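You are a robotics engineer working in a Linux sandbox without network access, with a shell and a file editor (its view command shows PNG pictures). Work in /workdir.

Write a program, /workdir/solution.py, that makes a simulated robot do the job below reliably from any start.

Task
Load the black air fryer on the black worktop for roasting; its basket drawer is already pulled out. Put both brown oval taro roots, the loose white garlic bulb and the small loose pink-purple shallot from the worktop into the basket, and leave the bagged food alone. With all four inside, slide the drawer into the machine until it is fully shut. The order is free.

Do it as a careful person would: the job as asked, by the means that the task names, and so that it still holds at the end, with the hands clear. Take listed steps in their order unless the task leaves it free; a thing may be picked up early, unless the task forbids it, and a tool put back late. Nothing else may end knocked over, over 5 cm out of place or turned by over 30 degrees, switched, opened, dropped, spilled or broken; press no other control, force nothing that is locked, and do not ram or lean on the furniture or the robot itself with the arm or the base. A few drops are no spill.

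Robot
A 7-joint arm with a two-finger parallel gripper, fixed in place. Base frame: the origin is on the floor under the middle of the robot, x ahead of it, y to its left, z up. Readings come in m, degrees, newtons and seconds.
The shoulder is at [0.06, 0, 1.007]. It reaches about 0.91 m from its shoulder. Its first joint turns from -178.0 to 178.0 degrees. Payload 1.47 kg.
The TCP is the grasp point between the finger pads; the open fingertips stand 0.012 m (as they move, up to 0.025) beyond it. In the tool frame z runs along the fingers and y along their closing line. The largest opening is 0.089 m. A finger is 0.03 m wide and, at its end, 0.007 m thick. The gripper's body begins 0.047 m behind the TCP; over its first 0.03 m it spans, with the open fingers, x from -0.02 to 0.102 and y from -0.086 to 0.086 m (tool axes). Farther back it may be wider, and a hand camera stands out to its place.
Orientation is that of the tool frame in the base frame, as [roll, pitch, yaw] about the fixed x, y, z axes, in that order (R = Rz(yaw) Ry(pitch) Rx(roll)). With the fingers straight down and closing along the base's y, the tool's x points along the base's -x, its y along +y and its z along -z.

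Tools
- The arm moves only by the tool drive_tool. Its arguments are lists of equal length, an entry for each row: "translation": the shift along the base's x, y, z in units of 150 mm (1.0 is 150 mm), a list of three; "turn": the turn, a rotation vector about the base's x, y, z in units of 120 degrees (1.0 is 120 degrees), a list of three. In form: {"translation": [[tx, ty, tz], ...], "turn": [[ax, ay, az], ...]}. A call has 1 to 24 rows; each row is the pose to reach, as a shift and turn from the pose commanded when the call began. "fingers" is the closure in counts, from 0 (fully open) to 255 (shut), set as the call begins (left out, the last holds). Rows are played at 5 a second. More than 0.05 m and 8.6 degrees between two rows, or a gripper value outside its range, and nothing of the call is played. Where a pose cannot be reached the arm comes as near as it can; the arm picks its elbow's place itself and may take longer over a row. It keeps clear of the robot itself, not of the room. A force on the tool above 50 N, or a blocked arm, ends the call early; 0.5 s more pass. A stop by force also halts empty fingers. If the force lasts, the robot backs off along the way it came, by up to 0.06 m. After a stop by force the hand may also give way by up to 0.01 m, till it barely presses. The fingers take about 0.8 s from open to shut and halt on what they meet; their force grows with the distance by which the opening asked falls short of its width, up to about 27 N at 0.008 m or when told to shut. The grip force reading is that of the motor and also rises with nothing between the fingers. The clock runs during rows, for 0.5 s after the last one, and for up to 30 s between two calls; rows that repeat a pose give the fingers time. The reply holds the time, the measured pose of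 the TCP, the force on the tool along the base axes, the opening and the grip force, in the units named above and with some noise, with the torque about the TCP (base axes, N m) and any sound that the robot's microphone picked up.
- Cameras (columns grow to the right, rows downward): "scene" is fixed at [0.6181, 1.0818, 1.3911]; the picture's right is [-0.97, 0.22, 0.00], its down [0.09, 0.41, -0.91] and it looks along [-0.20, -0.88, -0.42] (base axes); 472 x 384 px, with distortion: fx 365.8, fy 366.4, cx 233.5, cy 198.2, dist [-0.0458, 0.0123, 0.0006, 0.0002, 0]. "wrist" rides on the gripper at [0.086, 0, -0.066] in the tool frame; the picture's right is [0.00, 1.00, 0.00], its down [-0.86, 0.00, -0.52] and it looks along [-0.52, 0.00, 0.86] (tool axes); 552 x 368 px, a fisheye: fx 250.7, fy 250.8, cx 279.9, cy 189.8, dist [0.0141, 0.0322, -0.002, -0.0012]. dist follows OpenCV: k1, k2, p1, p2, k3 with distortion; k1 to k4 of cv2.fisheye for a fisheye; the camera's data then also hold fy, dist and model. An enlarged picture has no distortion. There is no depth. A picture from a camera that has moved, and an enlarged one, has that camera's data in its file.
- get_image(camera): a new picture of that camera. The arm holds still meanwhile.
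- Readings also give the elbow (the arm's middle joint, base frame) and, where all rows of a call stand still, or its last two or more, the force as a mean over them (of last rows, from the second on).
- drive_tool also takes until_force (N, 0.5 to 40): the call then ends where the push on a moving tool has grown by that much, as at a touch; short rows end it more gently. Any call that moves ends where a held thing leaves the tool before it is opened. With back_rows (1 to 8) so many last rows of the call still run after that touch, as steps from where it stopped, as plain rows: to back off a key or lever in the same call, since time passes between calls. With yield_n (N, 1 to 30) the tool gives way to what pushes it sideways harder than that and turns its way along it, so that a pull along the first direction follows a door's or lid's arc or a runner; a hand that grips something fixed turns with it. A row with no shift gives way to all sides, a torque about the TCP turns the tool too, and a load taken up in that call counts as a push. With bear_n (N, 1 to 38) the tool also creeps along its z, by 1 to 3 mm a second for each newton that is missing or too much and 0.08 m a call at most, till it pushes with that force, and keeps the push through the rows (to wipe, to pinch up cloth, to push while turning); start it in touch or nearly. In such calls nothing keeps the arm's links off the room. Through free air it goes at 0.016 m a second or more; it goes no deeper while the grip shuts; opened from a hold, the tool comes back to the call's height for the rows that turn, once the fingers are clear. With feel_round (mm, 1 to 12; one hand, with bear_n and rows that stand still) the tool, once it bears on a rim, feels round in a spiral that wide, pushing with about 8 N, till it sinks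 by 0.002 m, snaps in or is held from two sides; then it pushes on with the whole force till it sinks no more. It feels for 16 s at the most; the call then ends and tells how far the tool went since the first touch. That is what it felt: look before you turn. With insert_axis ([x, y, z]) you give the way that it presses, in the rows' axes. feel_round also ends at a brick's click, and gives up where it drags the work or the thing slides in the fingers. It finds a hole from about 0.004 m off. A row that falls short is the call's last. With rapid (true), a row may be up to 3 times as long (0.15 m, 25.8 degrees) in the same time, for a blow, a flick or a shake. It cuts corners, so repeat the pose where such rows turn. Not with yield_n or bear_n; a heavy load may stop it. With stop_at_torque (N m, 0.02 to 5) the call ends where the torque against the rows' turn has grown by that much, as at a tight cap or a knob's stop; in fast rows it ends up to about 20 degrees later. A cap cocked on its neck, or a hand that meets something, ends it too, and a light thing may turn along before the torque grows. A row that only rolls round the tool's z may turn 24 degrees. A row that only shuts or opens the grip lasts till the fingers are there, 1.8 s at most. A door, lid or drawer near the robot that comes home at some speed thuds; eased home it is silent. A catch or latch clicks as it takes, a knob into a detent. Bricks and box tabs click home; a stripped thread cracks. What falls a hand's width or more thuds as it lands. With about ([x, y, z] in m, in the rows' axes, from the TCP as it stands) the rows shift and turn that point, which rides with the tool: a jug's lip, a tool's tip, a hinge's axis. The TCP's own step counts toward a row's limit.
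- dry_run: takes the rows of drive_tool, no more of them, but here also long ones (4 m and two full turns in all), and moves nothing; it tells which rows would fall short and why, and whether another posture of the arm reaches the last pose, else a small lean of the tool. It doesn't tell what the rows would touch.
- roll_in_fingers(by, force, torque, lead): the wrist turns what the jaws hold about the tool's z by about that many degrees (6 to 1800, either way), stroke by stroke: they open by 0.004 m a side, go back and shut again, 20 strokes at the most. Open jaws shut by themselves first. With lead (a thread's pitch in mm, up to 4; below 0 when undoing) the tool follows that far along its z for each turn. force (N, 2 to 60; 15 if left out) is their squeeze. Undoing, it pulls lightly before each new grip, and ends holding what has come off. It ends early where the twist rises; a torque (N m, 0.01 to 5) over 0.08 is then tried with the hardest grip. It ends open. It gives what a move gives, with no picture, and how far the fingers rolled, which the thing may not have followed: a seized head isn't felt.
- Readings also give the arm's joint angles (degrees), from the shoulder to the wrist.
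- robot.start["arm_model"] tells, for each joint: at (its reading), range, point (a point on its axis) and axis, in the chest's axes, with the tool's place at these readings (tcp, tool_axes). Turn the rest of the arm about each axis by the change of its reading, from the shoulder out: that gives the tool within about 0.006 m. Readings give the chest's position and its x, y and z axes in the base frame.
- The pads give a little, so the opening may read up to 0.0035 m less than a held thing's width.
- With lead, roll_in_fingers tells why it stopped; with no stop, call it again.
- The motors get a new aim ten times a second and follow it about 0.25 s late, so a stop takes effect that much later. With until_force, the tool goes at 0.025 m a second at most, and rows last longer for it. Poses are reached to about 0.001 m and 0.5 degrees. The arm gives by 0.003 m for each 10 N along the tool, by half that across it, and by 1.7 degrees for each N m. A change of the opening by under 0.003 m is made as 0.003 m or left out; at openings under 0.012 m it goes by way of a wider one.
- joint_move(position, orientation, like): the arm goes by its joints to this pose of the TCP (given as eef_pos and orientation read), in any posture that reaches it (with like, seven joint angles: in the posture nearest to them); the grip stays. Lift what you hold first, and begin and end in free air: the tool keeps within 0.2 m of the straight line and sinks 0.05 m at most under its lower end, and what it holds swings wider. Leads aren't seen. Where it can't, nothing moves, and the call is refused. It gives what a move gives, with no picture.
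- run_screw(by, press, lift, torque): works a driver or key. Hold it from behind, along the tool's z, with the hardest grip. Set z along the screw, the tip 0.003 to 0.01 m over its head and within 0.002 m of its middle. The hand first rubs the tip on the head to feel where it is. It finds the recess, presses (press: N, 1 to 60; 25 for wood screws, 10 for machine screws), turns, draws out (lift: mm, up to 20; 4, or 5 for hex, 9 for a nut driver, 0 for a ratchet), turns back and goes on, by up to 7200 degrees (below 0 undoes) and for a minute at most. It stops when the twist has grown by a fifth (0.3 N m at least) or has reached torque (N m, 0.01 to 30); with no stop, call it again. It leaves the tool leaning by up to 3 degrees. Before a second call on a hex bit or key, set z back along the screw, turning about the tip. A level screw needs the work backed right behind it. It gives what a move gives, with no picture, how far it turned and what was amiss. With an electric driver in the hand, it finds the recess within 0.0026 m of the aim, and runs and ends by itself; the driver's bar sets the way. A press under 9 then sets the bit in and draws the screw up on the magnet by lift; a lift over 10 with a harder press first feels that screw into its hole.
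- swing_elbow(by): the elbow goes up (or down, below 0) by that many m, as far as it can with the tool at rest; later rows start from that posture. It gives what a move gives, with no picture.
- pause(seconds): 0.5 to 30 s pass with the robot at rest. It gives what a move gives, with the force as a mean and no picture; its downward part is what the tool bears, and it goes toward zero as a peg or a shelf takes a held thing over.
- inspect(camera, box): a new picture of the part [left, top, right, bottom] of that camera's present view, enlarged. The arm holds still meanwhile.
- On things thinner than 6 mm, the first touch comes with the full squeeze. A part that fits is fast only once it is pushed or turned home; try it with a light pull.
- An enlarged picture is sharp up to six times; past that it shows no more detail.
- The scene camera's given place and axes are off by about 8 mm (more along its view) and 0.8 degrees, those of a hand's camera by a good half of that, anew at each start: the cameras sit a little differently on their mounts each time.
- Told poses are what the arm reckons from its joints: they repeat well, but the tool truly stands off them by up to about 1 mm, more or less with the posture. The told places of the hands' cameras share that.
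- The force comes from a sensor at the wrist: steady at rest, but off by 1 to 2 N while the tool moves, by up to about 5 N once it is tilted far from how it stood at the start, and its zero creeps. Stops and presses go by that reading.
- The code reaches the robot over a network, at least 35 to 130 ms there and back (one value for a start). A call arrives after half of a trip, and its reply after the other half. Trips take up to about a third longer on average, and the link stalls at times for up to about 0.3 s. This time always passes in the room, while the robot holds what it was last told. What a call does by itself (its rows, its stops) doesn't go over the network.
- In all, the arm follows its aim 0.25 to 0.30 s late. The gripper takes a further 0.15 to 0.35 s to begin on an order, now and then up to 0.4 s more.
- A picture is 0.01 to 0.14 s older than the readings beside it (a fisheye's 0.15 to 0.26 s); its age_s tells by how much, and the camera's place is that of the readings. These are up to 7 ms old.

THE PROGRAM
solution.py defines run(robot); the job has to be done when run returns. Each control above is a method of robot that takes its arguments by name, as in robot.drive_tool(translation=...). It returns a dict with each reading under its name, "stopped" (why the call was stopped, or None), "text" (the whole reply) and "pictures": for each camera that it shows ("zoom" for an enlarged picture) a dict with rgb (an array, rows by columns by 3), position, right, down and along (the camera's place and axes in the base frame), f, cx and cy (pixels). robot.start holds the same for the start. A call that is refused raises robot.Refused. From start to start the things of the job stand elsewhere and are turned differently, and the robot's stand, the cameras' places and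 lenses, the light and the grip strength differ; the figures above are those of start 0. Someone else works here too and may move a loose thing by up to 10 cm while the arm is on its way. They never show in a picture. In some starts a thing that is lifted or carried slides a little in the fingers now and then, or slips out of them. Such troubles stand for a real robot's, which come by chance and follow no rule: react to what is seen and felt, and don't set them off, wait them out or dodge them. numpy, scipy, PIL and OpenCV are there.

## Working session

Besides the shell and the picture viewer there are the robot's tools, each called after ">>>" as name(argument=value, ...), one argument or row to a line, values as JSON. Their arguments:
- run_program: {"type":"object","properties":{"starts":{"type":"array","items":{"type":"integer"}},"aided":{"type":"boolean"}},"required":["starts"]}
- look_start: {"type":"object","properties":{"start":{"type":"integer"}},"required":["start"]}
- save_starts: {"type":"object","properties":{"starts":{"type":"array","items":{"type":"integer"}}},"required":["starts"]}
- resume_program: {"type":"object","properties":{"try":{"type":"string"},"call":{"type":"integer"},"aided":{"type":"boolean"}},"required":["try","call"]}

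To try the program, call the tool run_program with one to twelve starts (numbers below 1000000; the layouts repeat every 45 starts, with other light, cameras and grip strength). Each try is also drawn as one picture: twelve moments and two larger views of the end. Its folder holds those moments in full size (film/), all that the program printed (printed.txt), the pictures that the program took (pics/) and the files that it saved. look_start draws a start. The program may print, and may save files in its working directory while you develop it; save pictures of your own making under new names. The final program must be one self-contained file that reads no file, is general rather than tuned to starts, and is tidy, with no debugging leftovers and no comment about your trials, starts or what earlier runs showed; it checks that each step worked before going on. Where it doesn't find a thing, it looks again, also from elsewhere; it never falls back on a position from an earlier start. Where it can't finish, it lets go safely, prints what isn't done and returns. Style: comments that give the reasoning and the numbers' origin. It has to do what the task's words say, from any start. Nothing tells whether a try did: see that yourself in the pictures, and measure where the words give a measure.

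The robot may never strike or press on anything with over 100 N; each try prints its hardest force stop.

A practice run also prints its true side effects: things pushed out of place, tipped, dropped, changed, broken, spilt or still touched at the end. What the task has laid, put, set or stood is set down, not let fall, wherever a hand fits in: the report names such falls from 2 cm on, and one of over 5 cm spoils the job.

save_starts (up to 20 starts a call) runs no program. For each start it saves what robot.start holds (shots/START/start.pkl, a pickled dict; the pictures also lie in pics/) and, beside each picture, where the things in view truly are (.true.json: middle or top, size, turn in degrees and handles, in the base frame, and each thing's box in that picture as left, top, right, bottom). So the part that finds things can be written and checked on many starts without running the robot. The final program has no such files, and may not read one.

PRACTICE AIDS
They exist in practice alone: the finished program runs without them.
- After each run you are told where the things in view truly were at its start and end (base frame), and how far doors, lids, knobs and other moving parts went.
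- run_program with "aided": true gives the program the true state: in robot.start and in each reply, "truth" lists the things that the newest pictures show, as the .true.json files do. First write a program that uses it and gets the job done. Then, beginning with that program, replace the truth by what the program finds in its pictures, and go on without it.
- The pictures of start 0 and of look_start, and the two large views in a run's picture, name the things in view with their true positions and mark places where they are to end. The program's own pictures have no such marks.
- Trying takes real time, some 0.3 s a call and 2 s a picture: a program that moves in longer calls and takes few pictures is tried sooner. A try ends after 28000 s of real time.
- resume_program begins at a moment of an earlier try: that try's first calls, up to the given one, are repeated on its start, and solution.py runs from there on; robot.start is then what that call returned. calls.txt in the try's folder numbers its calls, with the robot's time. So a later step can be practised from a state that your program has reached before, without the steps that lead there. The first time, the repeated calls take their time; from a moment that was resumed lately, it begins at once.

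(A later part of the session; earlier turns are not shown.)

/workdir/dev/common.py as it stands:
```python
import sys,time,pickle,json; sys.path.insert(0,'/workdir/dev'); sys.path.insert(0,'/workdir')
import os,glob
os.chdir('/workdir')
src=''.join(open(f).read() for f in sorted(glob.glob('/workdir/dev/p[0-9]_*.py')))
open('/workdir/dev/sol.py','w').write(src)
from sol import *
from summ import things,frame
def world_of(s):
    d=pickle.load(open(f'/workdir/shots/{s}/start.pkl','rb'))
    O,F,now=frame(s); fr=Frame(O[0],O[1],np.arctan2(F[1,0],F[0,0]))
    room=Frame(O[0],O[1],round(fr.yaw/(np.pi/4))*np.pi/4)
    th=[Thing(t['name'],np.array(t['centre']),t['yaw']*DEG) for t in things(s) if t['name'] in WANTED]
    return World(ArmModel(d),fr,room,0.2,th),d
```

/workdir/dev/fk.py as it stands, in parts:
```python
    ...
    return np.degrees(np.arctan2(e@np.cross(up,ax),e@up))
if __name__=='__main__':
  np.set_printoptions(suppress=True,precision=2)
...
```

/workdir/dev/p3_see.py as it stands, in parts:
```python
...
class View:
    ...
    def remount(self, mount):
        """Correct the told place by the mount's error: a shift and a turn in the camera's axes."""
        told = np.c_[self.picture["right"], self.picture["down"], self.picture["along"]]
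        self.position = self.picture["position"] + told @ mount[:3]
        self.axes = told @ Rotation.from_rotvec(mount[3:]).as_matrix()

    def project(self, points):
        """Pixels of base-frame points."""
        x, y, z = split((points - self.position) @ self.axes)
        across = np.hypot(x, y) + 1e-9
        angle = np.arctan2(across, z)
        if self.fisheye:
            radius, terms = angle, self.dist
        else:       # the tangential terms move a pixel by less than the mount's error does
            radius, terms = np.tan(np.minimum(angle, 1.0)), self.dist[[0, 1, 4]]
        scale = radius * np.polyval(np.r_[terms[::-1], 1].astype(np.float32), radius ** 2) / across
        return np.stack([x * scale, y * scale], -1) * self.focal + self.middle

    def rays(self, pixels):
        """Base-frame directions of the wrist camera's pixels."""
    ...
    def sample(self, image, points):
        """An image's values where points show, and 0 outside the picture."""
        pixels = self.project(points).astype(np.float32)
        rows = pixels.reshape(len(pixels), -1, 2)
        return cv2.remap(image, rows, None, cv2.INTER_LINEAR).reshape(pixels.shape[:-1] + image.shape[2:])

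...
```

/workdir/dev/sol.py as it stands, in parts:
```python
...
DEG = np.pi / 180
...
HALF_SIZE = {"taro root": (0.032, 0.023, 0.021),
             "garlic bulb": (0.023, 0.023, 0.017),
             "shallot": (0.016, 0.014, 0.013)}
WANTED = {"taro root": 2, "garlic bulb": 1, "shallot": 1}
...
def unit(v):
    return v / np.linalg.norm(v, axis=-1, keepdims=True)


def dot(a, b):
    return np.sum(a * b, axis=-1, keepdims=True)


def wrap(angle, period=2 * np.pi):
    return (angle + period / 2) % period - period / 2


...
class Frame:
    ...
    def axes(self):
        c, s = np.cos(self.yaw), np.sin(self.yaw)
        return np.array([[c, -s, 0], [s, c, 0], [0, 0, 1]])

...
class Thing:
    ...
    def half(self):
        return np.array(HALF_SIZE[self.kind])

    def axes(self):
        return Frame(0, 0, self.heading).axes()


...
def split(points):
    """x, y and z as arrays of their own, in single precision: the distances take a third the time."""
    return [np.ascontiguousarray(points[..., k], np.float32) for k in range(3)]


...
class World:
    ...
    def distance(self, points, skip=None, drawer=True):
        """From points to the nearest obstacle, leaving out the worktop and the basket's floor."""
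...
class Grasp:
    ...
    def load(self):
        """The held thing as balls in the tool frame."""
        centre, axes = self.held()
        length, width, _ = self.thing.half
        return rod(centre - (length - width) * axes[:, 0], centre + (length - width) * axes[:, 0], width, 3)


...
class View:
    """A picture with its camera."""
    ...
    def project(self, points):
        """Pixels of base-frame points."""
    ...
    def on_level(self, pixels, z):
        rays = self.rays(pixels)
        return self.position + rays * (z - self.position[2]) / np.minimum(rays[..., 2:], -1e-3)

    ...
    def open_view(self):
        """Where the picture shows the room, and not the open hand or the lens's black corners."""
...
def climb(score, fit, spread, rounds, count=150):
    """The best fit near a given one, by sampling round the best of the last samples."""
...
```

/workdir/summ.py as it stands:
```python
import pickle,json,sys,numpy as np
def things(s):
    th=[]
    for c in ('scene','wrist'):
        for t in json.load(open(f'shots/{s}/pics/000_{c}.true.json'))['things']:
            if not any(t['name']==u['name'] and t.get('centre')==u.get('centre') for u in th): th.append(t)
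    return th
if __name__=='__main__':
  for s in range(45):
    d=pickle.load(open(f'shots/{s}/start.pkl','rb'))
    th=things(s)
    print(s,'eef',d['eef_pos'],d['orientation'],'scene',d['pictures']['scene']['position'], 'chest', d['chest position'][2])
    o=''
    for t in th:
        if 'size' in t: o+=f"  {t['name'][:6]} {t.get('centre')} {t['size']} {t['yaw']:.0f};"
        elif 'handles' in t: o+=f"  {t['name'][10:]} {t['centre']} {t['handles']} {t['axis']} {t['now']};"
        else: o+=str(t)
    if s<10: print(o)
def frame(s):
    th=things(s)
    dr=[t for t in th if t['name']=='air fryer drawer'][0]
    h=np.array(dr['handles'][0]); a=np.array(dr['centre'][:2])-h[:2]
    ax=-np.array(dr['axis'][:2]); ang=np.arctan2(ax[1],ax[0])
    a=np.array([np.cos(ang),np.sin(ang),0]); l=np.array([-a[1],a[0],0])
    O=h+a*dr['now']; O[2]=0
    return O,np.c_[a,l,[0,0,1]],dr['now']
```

View /workdir/v/a.png

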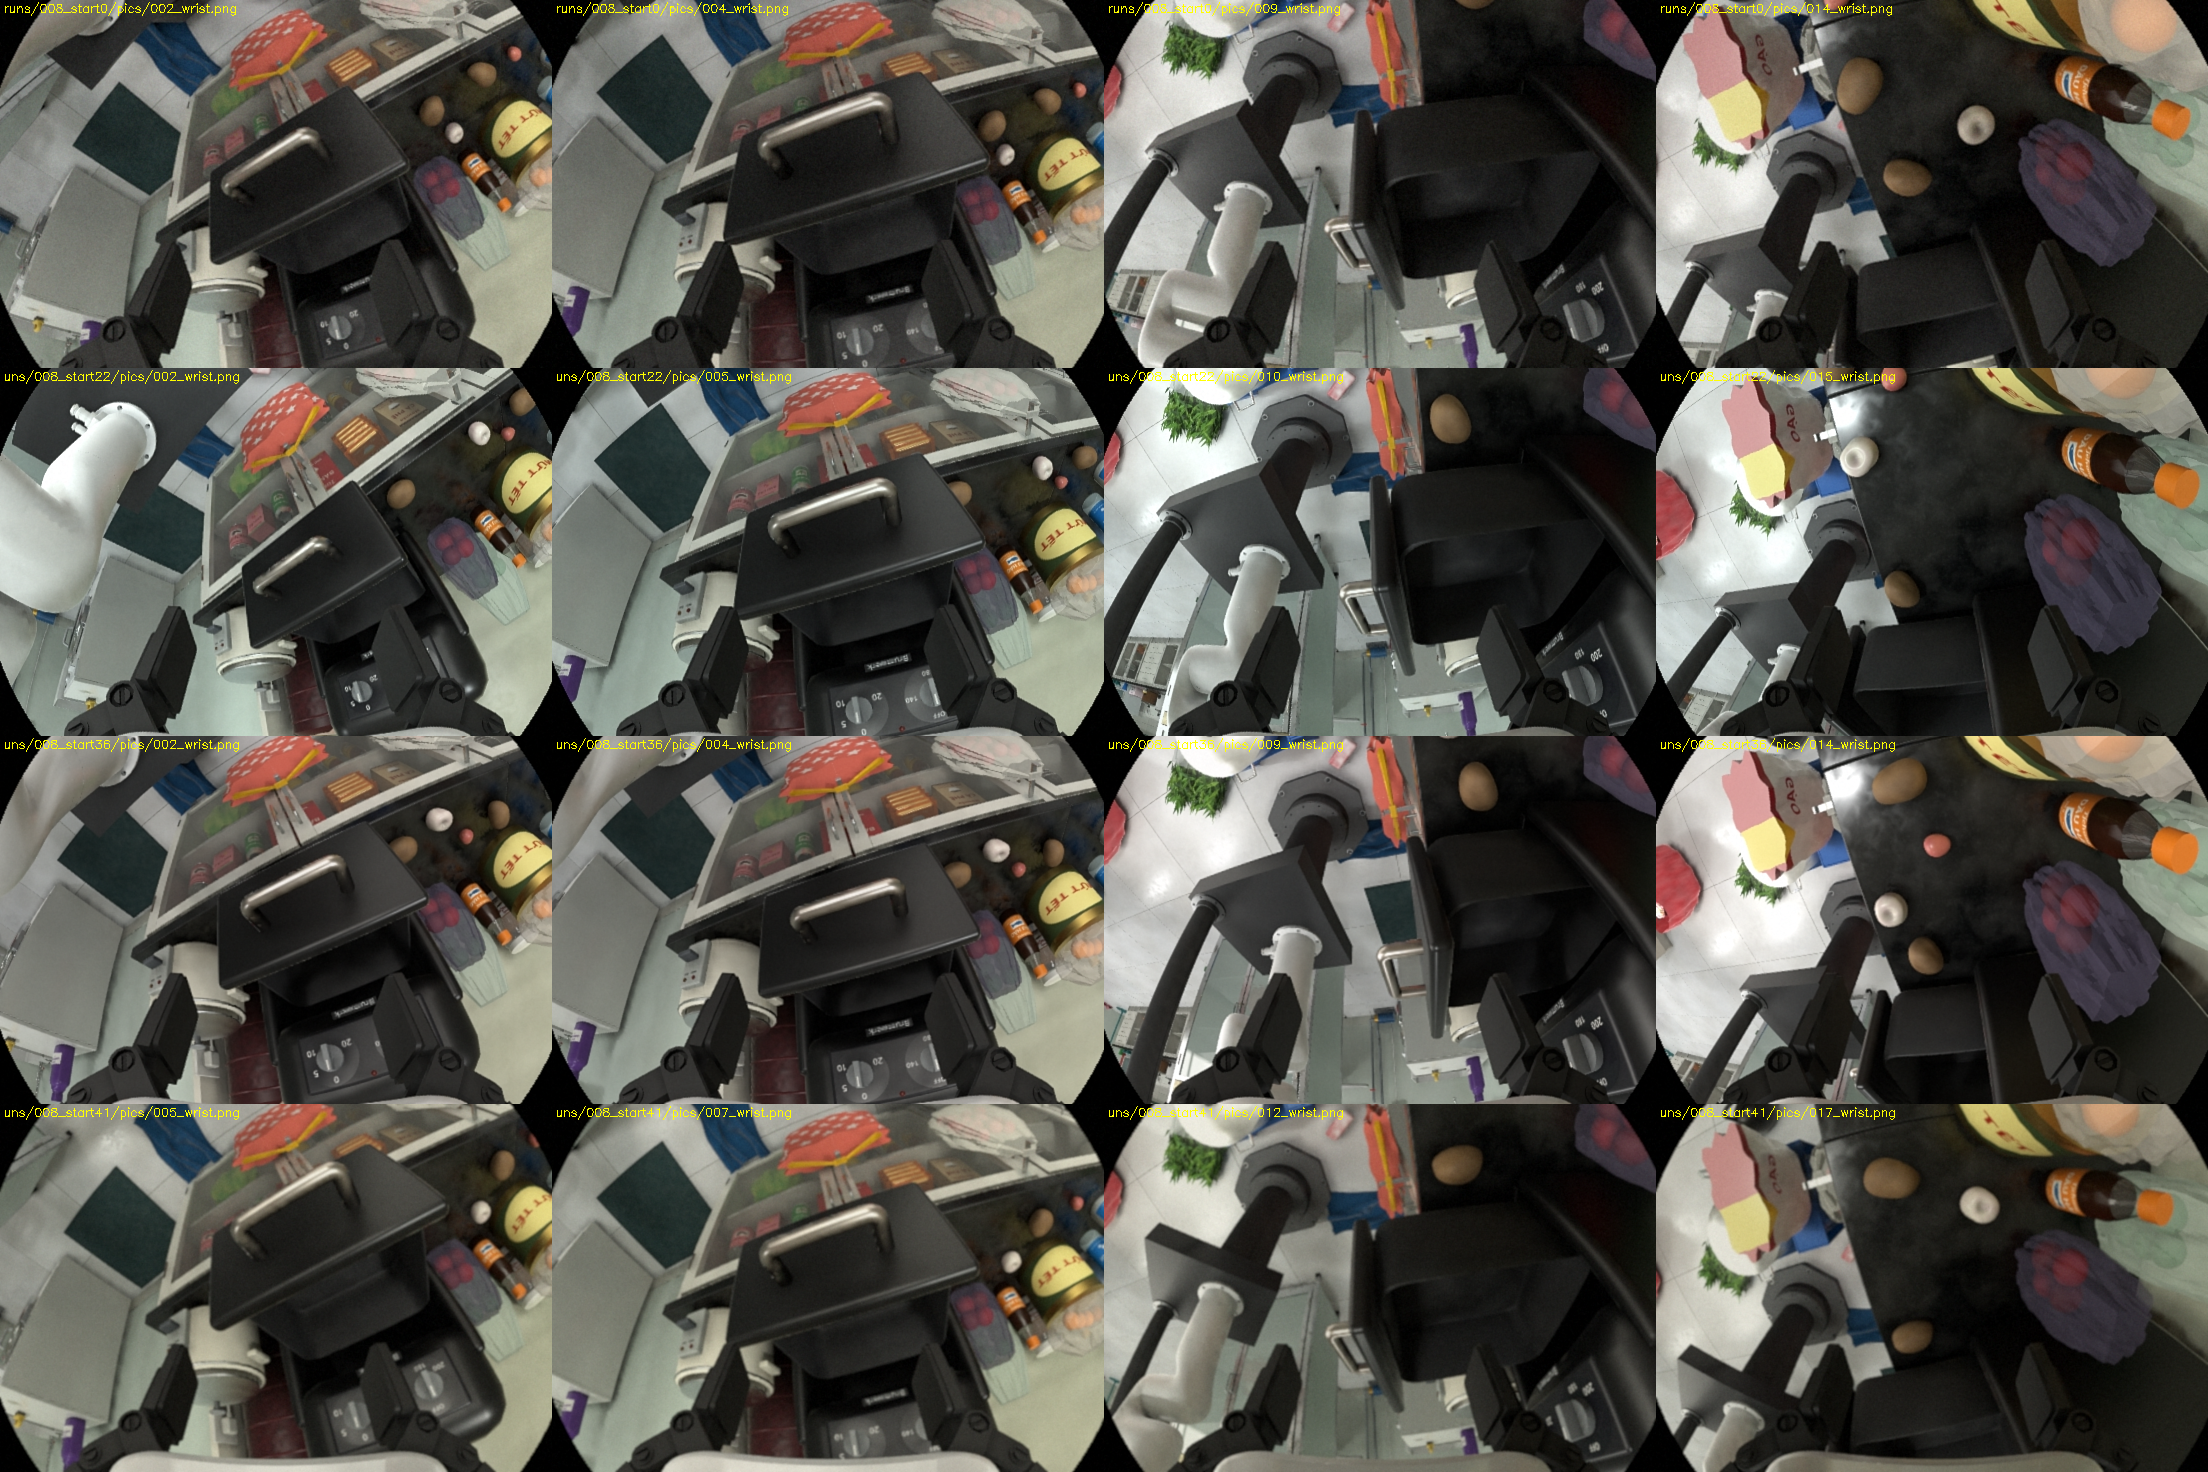

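```bash
cd /workdir && cat > dev/data.py <<'E'
from common import *
import glob
def surveys(run='008'):
    for f in sorted(glob.glob(f'/workdir/runs/{run}_start*/log.pkl'),key=lambda f:int(f.split('start')[1].split('/')[0])):
        s=int(f.split('start')[1].split('/')[0]); L=pickle.load(open(f,'rb')); w,d=world_of(s%45); w.opening=frame(s%45)[2]
        yield s,w,L
E
cat > dev/tcol.py <<'E'
from data import *
np.set_printoptions(suppress=True,precision=2,linewidth=200)
R={k:[] for k in WANTED}; crops={k:[] for k in WANTED}
def take(s,w,v,tag):
    for t in w.things:
        u=v.project(t.centre); x,y=np.round(u).astype(int)
        if not(20<x<530 and 20<y<340) or not v.open_view[y,x]: continue
        if w.distance(np.linspace(v.position,t.centre,30),skip=t).min()<0.012: continue
        r=t.half[1]*v.focal[0]/np.linalg.norm(t.centre-v.position)
        m=np.zeros(v.rgb.shape[:2],np.uint8); cv2.circle(m,(x,y),int(r*.7),1,-1)
        c=np.median(v.rgb[m>0],axis=0); light=np.percentile(v.rgb.max(2)[v.open_view>0],80)
        hsv=cv2.cvtColor(np.float32(c/255)[None,None],cv2.COLOR_RGB2HSV)[0,0]
        R[t.kind].append([wrap(hsv[0],360),hsv[1],hsv[2],np.log(c[0]/c[1]),np.log(c[1]/c[2])])
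        crops[t.kind].append(cv2.resize(cv2.getRectSubPix(v.rgb,(int(r*4.5),)*2,tuple(map(float,u))),(48,48),interpolation=cv2.INTER_CUBIC))
for s in range(45):
    w,d=world_of(s); take(s,w,View(d['pictures']['wrist']),'start')
for s,w,L in surveys():
    for tag,p,_ in L[3:]: take(s,w,View(p['wrist']),tag)
for k in R:
    r=np.array(R[k]); print(k,len(r)); print(np.percentile(r,[0,2,10,50,90,98,100],axis=0).T)
rows=[]
for k in crops:
    c=crops[k][-120:]; c+=[0*c[0]]*(-len(c)%30); rows+=[np.hstack(c[i:i+30]) for i in range(0,len(c),30)]
cv2.imwrite('v/a.png',np.vstack(rows)[...,::-1])
E
python dev/tcol.py
```

```text
Traceback (most recent call last):
  File "/workdir/dev/tcol.py", line 16, in <module>
    w,d=world_of(s); take(s,w,View(d['pictures']['wrist']),'start')
                     ~~~~^^^^^^^^^^^^^^^^^^^^^^^^^^^^^^^^^^^^^^^^^^
  File "/workdir/dev/tcol.py", line 6, in take
    u=v.project(t.centre); x,y=np.round(u).astype(int)
                           ^^^
ValueError: not enough values to unpack (expected 2, got 1)
```

View /workdir/v/a.png

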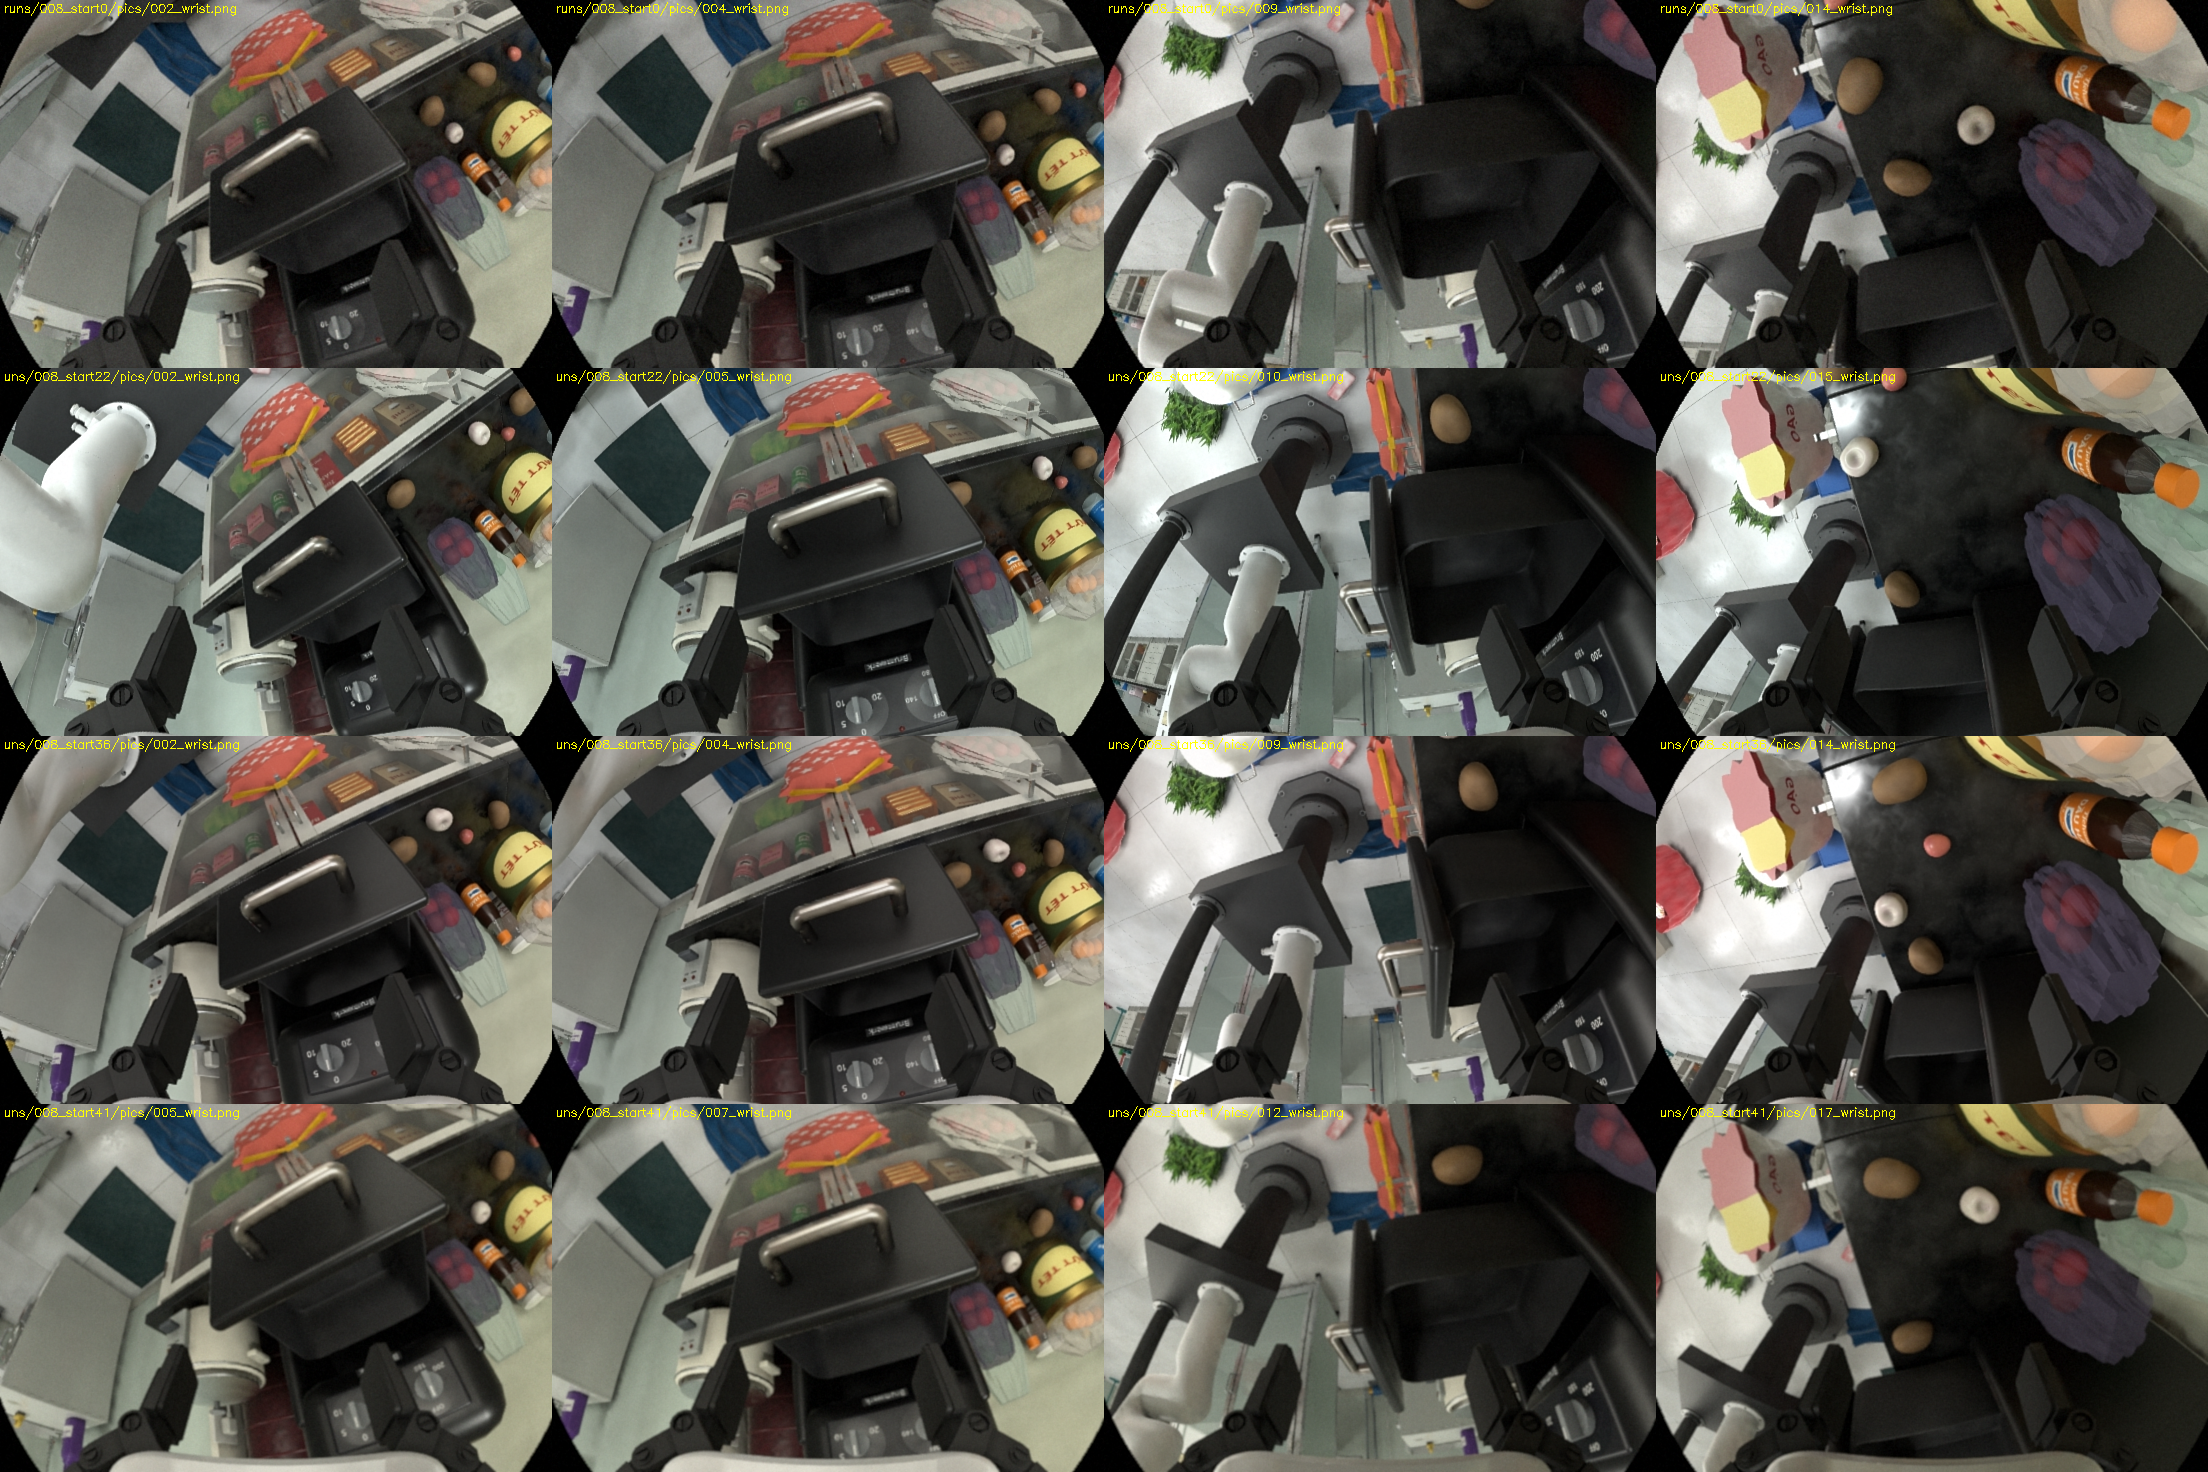

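```bash
cd /workdir && sed -i 's/x, y, z = split((points - self.position) @ self.axes)/x, y, z = np.moveaxis((points - self.position) @ self.axes, -1, 0)/; s/np.r_\[terms\[::-1\], 1\].astype(np.float32)/np.r_[terms[::-1], 1]/' dev/p3_see.py && rm v/a.png && python dev/tcol.py
```

```text
taro root 128
[[26.56 27.1  28.15 30.96 32.86 34.75 35.45]
 [ 0.37  0.39  0.41  0.45  0.48  0.51  0.51]
 [ 0.27  0.3   0.33  0.42  0.5   0.56  0.58]
 [ 0.18  0.18  0.21  0.24  0.28  0.3   0.33]
 [ 0.28  0.29  0.31  0.35  0.39  0.42  0.44]]
garlic bulb 74
[[17.42 18.87 24.   31.16 37.5  42.87 46.67]
 [ 0.04  0.07  0.1   0.14  0.18  0.2   0.21]
 [ 0.51  0.53  0.57  0.66  0.78  0.8   0.81]
 [ 0.02  0.02  0.04  0.07  0.11  0.13  0.15]
 [ 0.03  0.04  0.06  0.08  0.12  0.13  0.14]]
shallot 64
[[ 4.76  6.35  7.2   9.06 10.89 11.92 13.93]
 [ 0.42  0.43  0.46  0.49  0.53  0.55  0.59]
 [ 0.35  0.39  0.5   0.6   0.72  0.77  0.8 ]
 [ 0.46  0.47  0.49  0.54  0.6   0.63  0.64]
 [ 0.06  0.09  0.11  0.13  0.18  0.2   0.29]]
```

View /workdir/v/a.png

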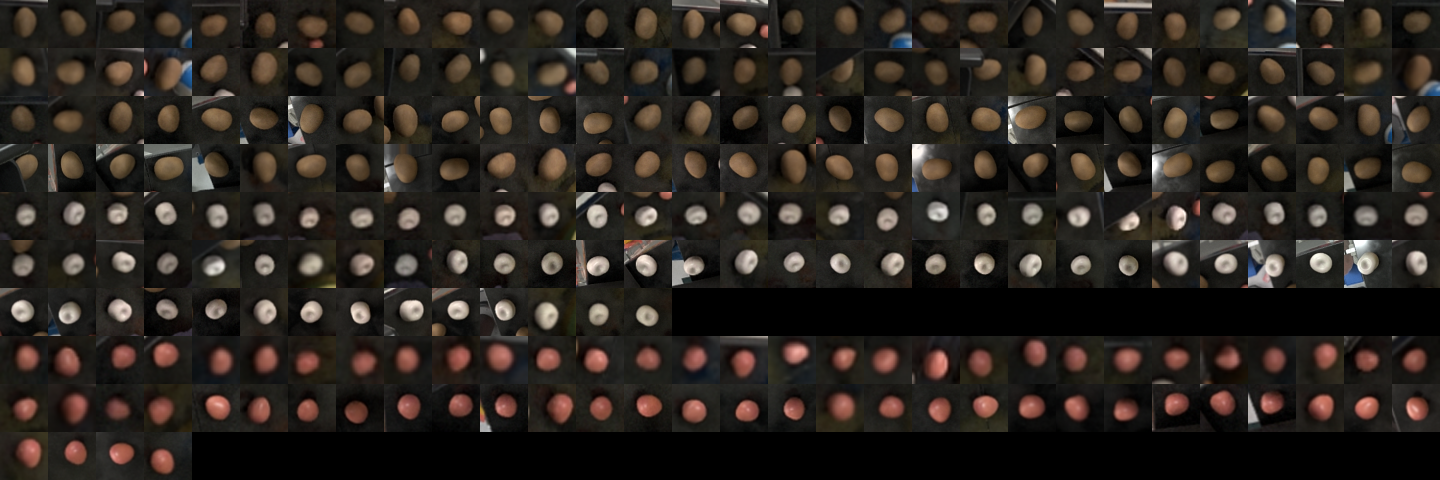

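```bash
cd /workdir && cat >> dev/p3_see.py <<'E'
def measure_mount(pictures):
    """The error of the wrist camera's mount, from features that several pictures share: with the
    right mount, two rays to one feature lie in a plane with the line between the cameras."""
    views = [View(picture) for picture in pictures]
    sift = cv2.SIFT_create(contrastThreshold=0.015, enable_precise_upscale=True)
    features = []
    for view in views:
        grey = np.uint8(255 * np.sqrt(view.rgb.mean(2) / 255))
        keys, descriptions = sift.detectAndCompute(grey, view.open_view)
        features.append((view.rays(cv2.KeyPoint_convert(keys)), descriptions))

    def off_plane(first, second, base):
        """The angle by which the rays miss each other, in pixels."""
        normal = np.cross(first, base)
        return views[0].focal[0] * dot(normal, second)[..., 0] / np.sqrt(
            dot(normal, normal) + 1e-9 + np.sum(np.cross(second, base) ** 2, -1, keepdims=True))[..., 0]

    pairs = []
    for i, j in itertools.combinations(range(len(views)), 2):
        nearest = cv2.BFMatcher().knnMatch(features[i][1], features[j][1], k=2)
        index = np.array([(a.queryIdx, a.trainIdx) for a, b in nearest if a.distance < 0.8 * b.distance], int)
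        first, second = features[i][0][index.reshape(-1, 2)[:, 0]], features[j][0][index.reshape(-1, 2)[:, 1]]
        good = np.abs(off_plane(first, second, views[j].position - views[i].position)) < 8
        pairs.append((views[i], views[j], first[good] @ views[i].axes, second[good] @ views[j].axes))

    def misses(mount):
        for view in views:
            view.remount(mount)
        return np.concatenate([off_plane(first @ a.axes.T, second @ b.axes.T, b.position - a.position)
                               for a, b, first, second in pairs])

    expected = np.r_[0.004, 0.004, 0.007, np.full(3, 0.5 * DEG)]
    mount = np.zeros(6)
    for noise in (2.0, 0.4):
        mount = optimize.least_squares(lambda m: np.r_[misses(m) / noise, m / expected / 2], mount,
                                       loss="cauchy", x_scale=expected).x
    return mount, misses(mount)


E
cat > dev/p5_things.py <<'E'
# ---------------------------------------------------------------------------------------------
# Finding the loose things
# ---------------------------------------------------------------------------------------------
# Logarithms of red over green and of green over blue, which shade doesn't change and the
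# cameras' colour casts shift by 0.05; and the least red of a lit face. The worktop has about 35.
COLOURS = {"taro root": (0.24, 0.35, 70), "garlic bulb": (0.07, 0.08, 120), "shallot": (0.54, 0.13, 85)}


def likeness(view, kind):
    """From 0 to 1 for each pixel: how like that kind's colour it is."""
    *ratios, lit = COLOURS[kind]
    rgb = cv2.GaussianBlur(view.rgb.astype(np.float32), (0, 0), 0.7) + 2
    off = np.linalg.norm(-np.diff(np.log(rgb)) - ratios, axis=-1)
    return np.float32(np.clip(2 - off / 0.13, 0, 1) * np.clip(2 * rgb[..., 0] / lit - 1, 0, 1) * view.open_view)


def rims(view, fits, half, z):
    """Outlines of ellipsoids at (x, y, heading) as the camera sees them: centres and spokes."""
    centres = np.c_[fits[:, :2], np.full(len(fits), z)]
    shapes = Rotation.from_rotvec(fits[:, 2:] * (0, 0, 1)).as_matrix() * half      # of a unit ball
    sight = unit(np.linalg.solve(shapes, (centres - view.position)[..., None])[..., 0])
    across = unit(np.cross(sight, (1, 0, 0)))
    angles = np.arange(36)[:, None] * 10 * DEG
    ring = np.cos(angles) * across[:, None] + np.sin(angles) * np.cross(sight, across)[:, None]
    return centres[:, None], ring @ shapes.transpose(0, 2, 1)


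def fit_thing(view, image, kind, place):
    """The thing whose outline best follows the edge of its colour near a place; and the share
    of that outline which is like it inside and unlike it outside."""
    half = np.array(HALF_SIZE[kind])

    def score(fits):
        centres, spokes = rims(view, fits, half, place[2])
        inside, outside = (sum(view.sample(image, centres + scale * spokes) for scale in scales)
                           for scales in ((0.6, 0.75, 0.9), (1.1, 1.2, 1.3)))
        return (inside - outside).mean(1) / 3

    trials = np.c_[np.tile(place[:2], (12, 1)), np.arange(12) * 15 * DEG]
    fit, match = climb(score, trials[np.argmax(score(trials))], (0.005, 0.005, 20 * DEG), 6, 64)
    return Thing(kind, np.r_[fit[:2], place[2]], fit[2]), match


E
cat > dev/tcal.py <<'E'
from data import *
np.set_printoptions(suppress=True,precision=1,linewidth=200)
def errs(w,views):
    E=[]
    for v in views:
        for t in w.things:
            x,y=np.round(v.project(t.centre)).astype(int)
            if not(30<x<520 and 25<y<340) or not v.open_view[y-22:y+22,x-22:x+22].all(): continue
            if w.distance(np.linspace(v.position,t.centre,30),skip=t).min()<0.025: continue
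            f,m=fit_thing(v,likeness(v,t.kind),t.kind,t.centre)
            E.append([*(f.centre-t.centre)[:2]@w.fryer.axes()[:2,:2]*1000,wrap(f.heading-t.heading,np.pi)/DEG,m,list(WANTED).index(t.kind)])
    return np.array(E)
if __name__=='__main__':
  A=[]
  for s,w,L in surveys(sys.argv[1]):
    pics=[p['wrist'] for _,p,_ in L]; t0=time.time()
    m,r=measure_mount(pics); dt=time.time()-t0
    e0=errs(w,[View(p) for p in pics[3:]]); e=errs(w,[View(p,m) for p in pics[3:]]); A.append(e)
    print(s,m[:3]*1000,(m[3:]/DEG).round(2).tolist(),len(r),(abs(r)<1).sum(),np.median(abs(r)).round(2),'raw',np.hypot(*e0[:,:2].T).mean().round(1),'cal',np.hypot(*e[:,:2].T).mean().round(1),np.hypot(*e[:,:2].T).max().round(1),e[:,:2].mean(0),round(dt,1))
  A=np.vstack(A); np.set_printoptions(precision=2)
  for k in range(3): a=A[A[:,4]==k]; print(k,a.mean(0),a.std(0),a.min(0),a.max(0))
E
python dev/tcal.py 008
```

```text
0 [ 1.6  3.1 -2.1] [-0.17, -0.19, 0.3] 625 402 0.55 raw 3.8 cal 4.9 9.5 [1.7 2.5] 0.8
1 [-1.4 -5.6  3.7] [0.18, 0.63, 0.06] 417 263 0.57 raw 6.4 cal 4.2 6.3 [-3.6  0.3] 0.6
2 [-2.   2.4 -3.9] [-0.22, -0.31, -0.04] 578 396 0.43 raw 4.6 cal 2.6 7.0 [-1.4  0.5] 0.8
8 [ 2.9 -2.8 11. ] [-0.04, -0.37, -0.25] 456 281 0.62 raw 5.8 cal 2.1 2.8 [-0.1  1.4] 0.7
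15 [ -2.1   1.1 -10.2] [-0.11, 0.1, 0.25] 398 264 0.45 raw 4.3 cal 4.4 8.4 [ 1.5 -0.2] 0.6
16 [ -4.1   5.9 -13.5] [-0.18, -0.39, 0.2] 385 248 0.56 raw 4.6 cal 4.8 9.0 [-1.5 -0.2] 0.6
22 [-3.7  0.4 -2.2] [-0.14, 0.46, -0.01] 416 268 0.55 raw 4.4 cal 4.0 5.6 [-1.8  3.2] 0.6
23 [-0.9  1.7  1. ] [0.21, 0.39, -0.05] 514 393 0.31 raw 5.0 cal 4.6 9.1 [-2.3 -0.5] 0.6
26 [2.9 4.8 0.4] [-0.39, -0.04, -0.32] 556 372 0.46 raw 6.6 cal 2.3 6.3 [ 1.6 -0.5] 0.7
32 [-3.9  6.1 -6.4] [0.04, -0.0, 0.04] 551 391 0.44 raw 2.5 cal 7.3 9.8 [-0.2 -2.9] 0.7
36 [-1.8  1.1 -1.5] [-0.48, -0.35, -0.13] 654 495 0.37 raw 6.8 cal 2.7 3.8 [-1.   1.8] 0.7
41 [ 1.4 -5.8 -9. ] [0.21, 0.02, -0.11] 449 321 0.46 raw 7.9 cal 4.5 7.7 [-3.2  1.5] 0.7
0 [-1.47  1.02 -2.79  0.93  0.  ] [2.52 3.13 4.95 0.06 0.  ] [ -7.5   -6.93 -22.55   0.79   0.  ] [ 4.9   7.5  10.39  1.    0.  ]
1 [-0.07  0.36 10.35  0.89  1.  ] [ 3.57  3.79 52.2   0.09  0.  ] [ -7.83  -8.22 -71.7    0.63   1.  ] [ 6.94  7.53 88.54  0.99  1.  ]
2 [-0.61 -0.38 -4.09  0.92  2.  ] [ 2.79  3.11 24.19  0.05  0.  ] [ -6.24  -8.01 -69.35   0.8    2.  ] [ 4.26  6.33 53.07  0.98  2.  ]
```

```bash
cd /workdir && cat > dev/tcal2.py <<'E'
from data import *
np.set_printoptions(suppress=True,precision=1,linewidth=200)
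def sightings(w,views):
    O=[]
    for i,v in enumerate(views):
        for j,t in enumerate(w.things):
            x,y=np.round(v.project(t.centre)).astype(int); r=int(t.half[0]*v.focal[0]/np.linalg.norm(t.centre-v.position))
            if not(r<x<552-r and r<y<368-r) or not v.open_view[y-r:y+r,x-r:x+r].all(): continue
            if w.distance(np.linspace(v.position,t.centre,30),skip=t).min()<0.02: continue
            f,m=fit_thing(v,likeness(v,t.kind),t.kind,t.centre)
            if m>.8: O.append((i,j,v.project(f.centre)))
    return O
sig=np.r_[0.004,0.004,0.007,np.full(3,0.5*DEG)]
def truemount(w,pics):
    views=[View(p) for p in pics]; O=sightings(w,views)
    def res(m):
        for v in views: v.remount(m)
        return np.concatenate([views[i].project(w.things[j].centre)-u for i,j,u in O])
    m=optimize.least_squares(lambda m:np.r_[res(m)/.5,m/sig],np.zeros(6),x_scale=sig,loss='soft_l1').x
    return m,res(m),O,views
if __name__=='__main__':
  for s,w,L in surveys(sys.argv[1]):
    pics=[p['wrist'] for _,p,_ in L]
    m,r,O,views=truemount(w,pics)
    def res2(x):
        for v in views: v.remount(x[:6])
        return np.concatenate([views[i].project(w.things[j].centre+np.r_[x[6+2*j:8+2*j],0])-u for i,j,u in O])
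    x=optimize.least_squares(lambda x:np.r_[res2(x)/.5,x[:6]/sig,x[6:]/.1],np.zeros(14),x_scale=np.r_[sig,[.003]*8],loss='soft_l1').x
    ms,_=measure_mount(pics)
    print(s,len(O),'true',m[:3]*1000,(m[3:]/DEG).round(2).tolist(),np.sqrt((r**2).mean()).round(2),'| self',x[:3]*1000,(x[3:6]/DEG).round(2).tolist(),np.sqrt((res2(x)**2).mean()).round(2),x[6:].reshape(4,2).mean(0)*1000,'| sift',ms[:3]*1000,(ms[3:]/DEG).round(2).tolist())
E
python dev/tcal2.py 008
```

```text
0 15 true [ 1.8 -0.4  3.8] [-0.28, -0.42, 0.07] 1.04 | self [ 0.9 -2.   1.1] [-0.25, -0.27, 0.25] 0.27 [-1.1  2.6] | sift [ 1.6  3.1 -2.1] [-0.17, -0.19, 0.3]
1 13 true [ 6.4 -4.3 -0.9] [-0.22, -0.25, 0.06] 1.03 | self [ 3.7 -3.7 -1.1] [-0.01, -0.13, -0.01] 0.33 [-0.7 -2.2] | sift [-1.4 -5.6  3.7] [0.18, 0.63, 0.06]
2 17 true [ 2.6 -0.9 -3.7] [-0.74, -0.91, -0.15] 0.84 | self [-1.5 -0.6 -2.3] [-0.31, -0.54, -0.03] 0.27 [-2.9 -1.6] | sift [-2.   2.4 -3.9] [-0.22, -0.31, -0.04]
8 11 true [ 2.9 -0.2 10.6] [0.12, -0.57, -0.12] 0.75 | self [ 1.9 -1.5 11.5] [0.03, -0.36, -0.07] 0.34 [ 0.4 -0. ] | sift [ 2.9 -2.8 11. ] [-0.04, -0.37, -0.25]
15 13 true [-1.8 -2.9 -6.9] [-0.23, -0.0, 0.04] 0.76 | self [-2.2 -2.9 -6.1] [-0.22, 0.06, 0.23] 0.31 [0.5 0.6] | sift [ -2.1   1.1 -10.2] [-0.11, 0.1, 0.25]
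16 16 true [-0.9  0.7 -6.4] [-0.37, -0.72, 0.08] 1.0 | self [-3.   0.2 -7.5] [-0.36, -0.6, 0.02] 0.35 [-2.   1.5] | sift [ -4.1   5.9 -13.5] [-0.18, -0.39, 0.2]
22 10 true [-1.6  4.1 -2. ] [0.01, -0.1, -0.26] 0.82 | self [-0.9  1.3 -1.6] [-0.14, 0.14, -0.22] 0.18 [-0.5  2.6] | sift [-3.7  0.4 -2.2] [-0.14, 0.46, -0.01]
23 16 true [ 6.8 -0.5  5.9] [0.11, -0.55, -0.11] 1.31 | self [-0.3 -4.1  6.2] [-0.06, 0.19, -0.05] 0.46 [0.2 4.7] | sift [-0.9  1.7  1. ] [0.21, 0.39, -0.05]
26 16 true [2.1 5.1 2.4] [-0.1, -0.12, -0.17] 0.76 | self [3.1 3.9 0.8] [-0.44, -0.22, -0.29] 0.5 [ 1.  -0.2] | sift [2.9 4.8 0.4] [-0.39, -0.04, -0.32]
32 14 true [ 1.  -3.7  2.2] [-0.47, -0.18, 0.11] 0.78 | self [ 0.6 -1.6  2.9] [-0.26, -0.37, -0.04] 0.22 [-0.9 -2.6] | sift [-3.9  6.1 -6.4] [0.04, -0.0, 0.04]
36 20 true [1.7 1.  0.1] [-0.58, -0.92, -0.4] 0.93 | self [-0.7 -1.7  0.1] [-0.71, -0.54, -0.19] 0.46 [-1.   2.6] | sift [-1.8  1.1 -1.5] [-0.48, -0.35, -0.13]
41 12 true [  4.6  -1.4 -11.6] [0.33, -0.41, -0.03] 0.94 | self [  1.4  -2.2 -10.6] [0.33, -0.18, 0.07] 0.26 [-1.9  1.1] | sift [ 1.4 -5.8 -9. ] [0.21, 0.02, -0.11]
```

```bash
cd /workdir && cat > dev/tcal3.py <<'E'
from tcal2 import *
C=[];D={k:[] for k in WANTED}
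for s,w,L in surveys('008'):
    pics=[p['wrist'] for _,p,_ in L]
    m,r,O,views=truemount(w,pics)
    for i,j,u in O:
        t=w.things[j]; v=views[i]; p=v.on_level(u,t.centre[2]); e=(p-t.centre)
        D[t.kind].append(np.r_[(e@t.axes())[:2],(e@w.fryer.axes())[:2],e@unit((t.centre-v.position)*(1,1,0))]*1000)
        if i>=5 and len(C)<40:
            f,_=fit_thing(v,likeness(v,t.kind),t.kind,t.centre); S=4; R=30
            c=np.round(u).astype(int); im=cv2.resize(cv2.getRectSubPix(v.rgb,(2*R+1,)*2,tuple(map(float,c))),None,fx=S,fy=S,interpolation=cv2.INTER_CUBIC)[...,::-1].copy()
            im=np.uint8(255*(im/255)**.7)
            for th,col in((f,(0,255,0)),(t,(0,0,255))):
                ce,sp=rims(v,np.r_[th.centre[:2],th.heading][None],t.half,t.centre[2]); q=(v.project(ce+sp)[0]-c+R+.5)*S-.5
                for x in q: cv2.circle(im,tuple(np.int32(np.round(x))),1,col,-1)
            q=(v.project(np.array([t.centre,t.centre+t.axes()[:,0]*t.half[0]]))-c+R+.5)*S
            cv2.line(im,tuple(np.int32(q[0])),tuple(np.int32(q[1])),(0,0,255)); C.append(im)
for k in D: print(k,np.mean(D[k],0),np.std(D[k],0))
cv2.imwrite('v/a.png',np.vstack([np.hstack(C[i:i+8]) for i in range(0,40,8)]))
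E
python dev/tcal3.py
```

```text
taro root [-1.3  0.1 -1.1  0.2 -0.8] [1.5 1.7 1.7 1.7 2. ]
garlic bulb [-0.1  0.7  0.4  0.1  0.9] [1.2 1.4 1.3 1.4 1.4]
shallot [-0.3  0.1 -0.1 -0.6  0. ] [1.2 1.2 1.1 1.2 1.5]
```

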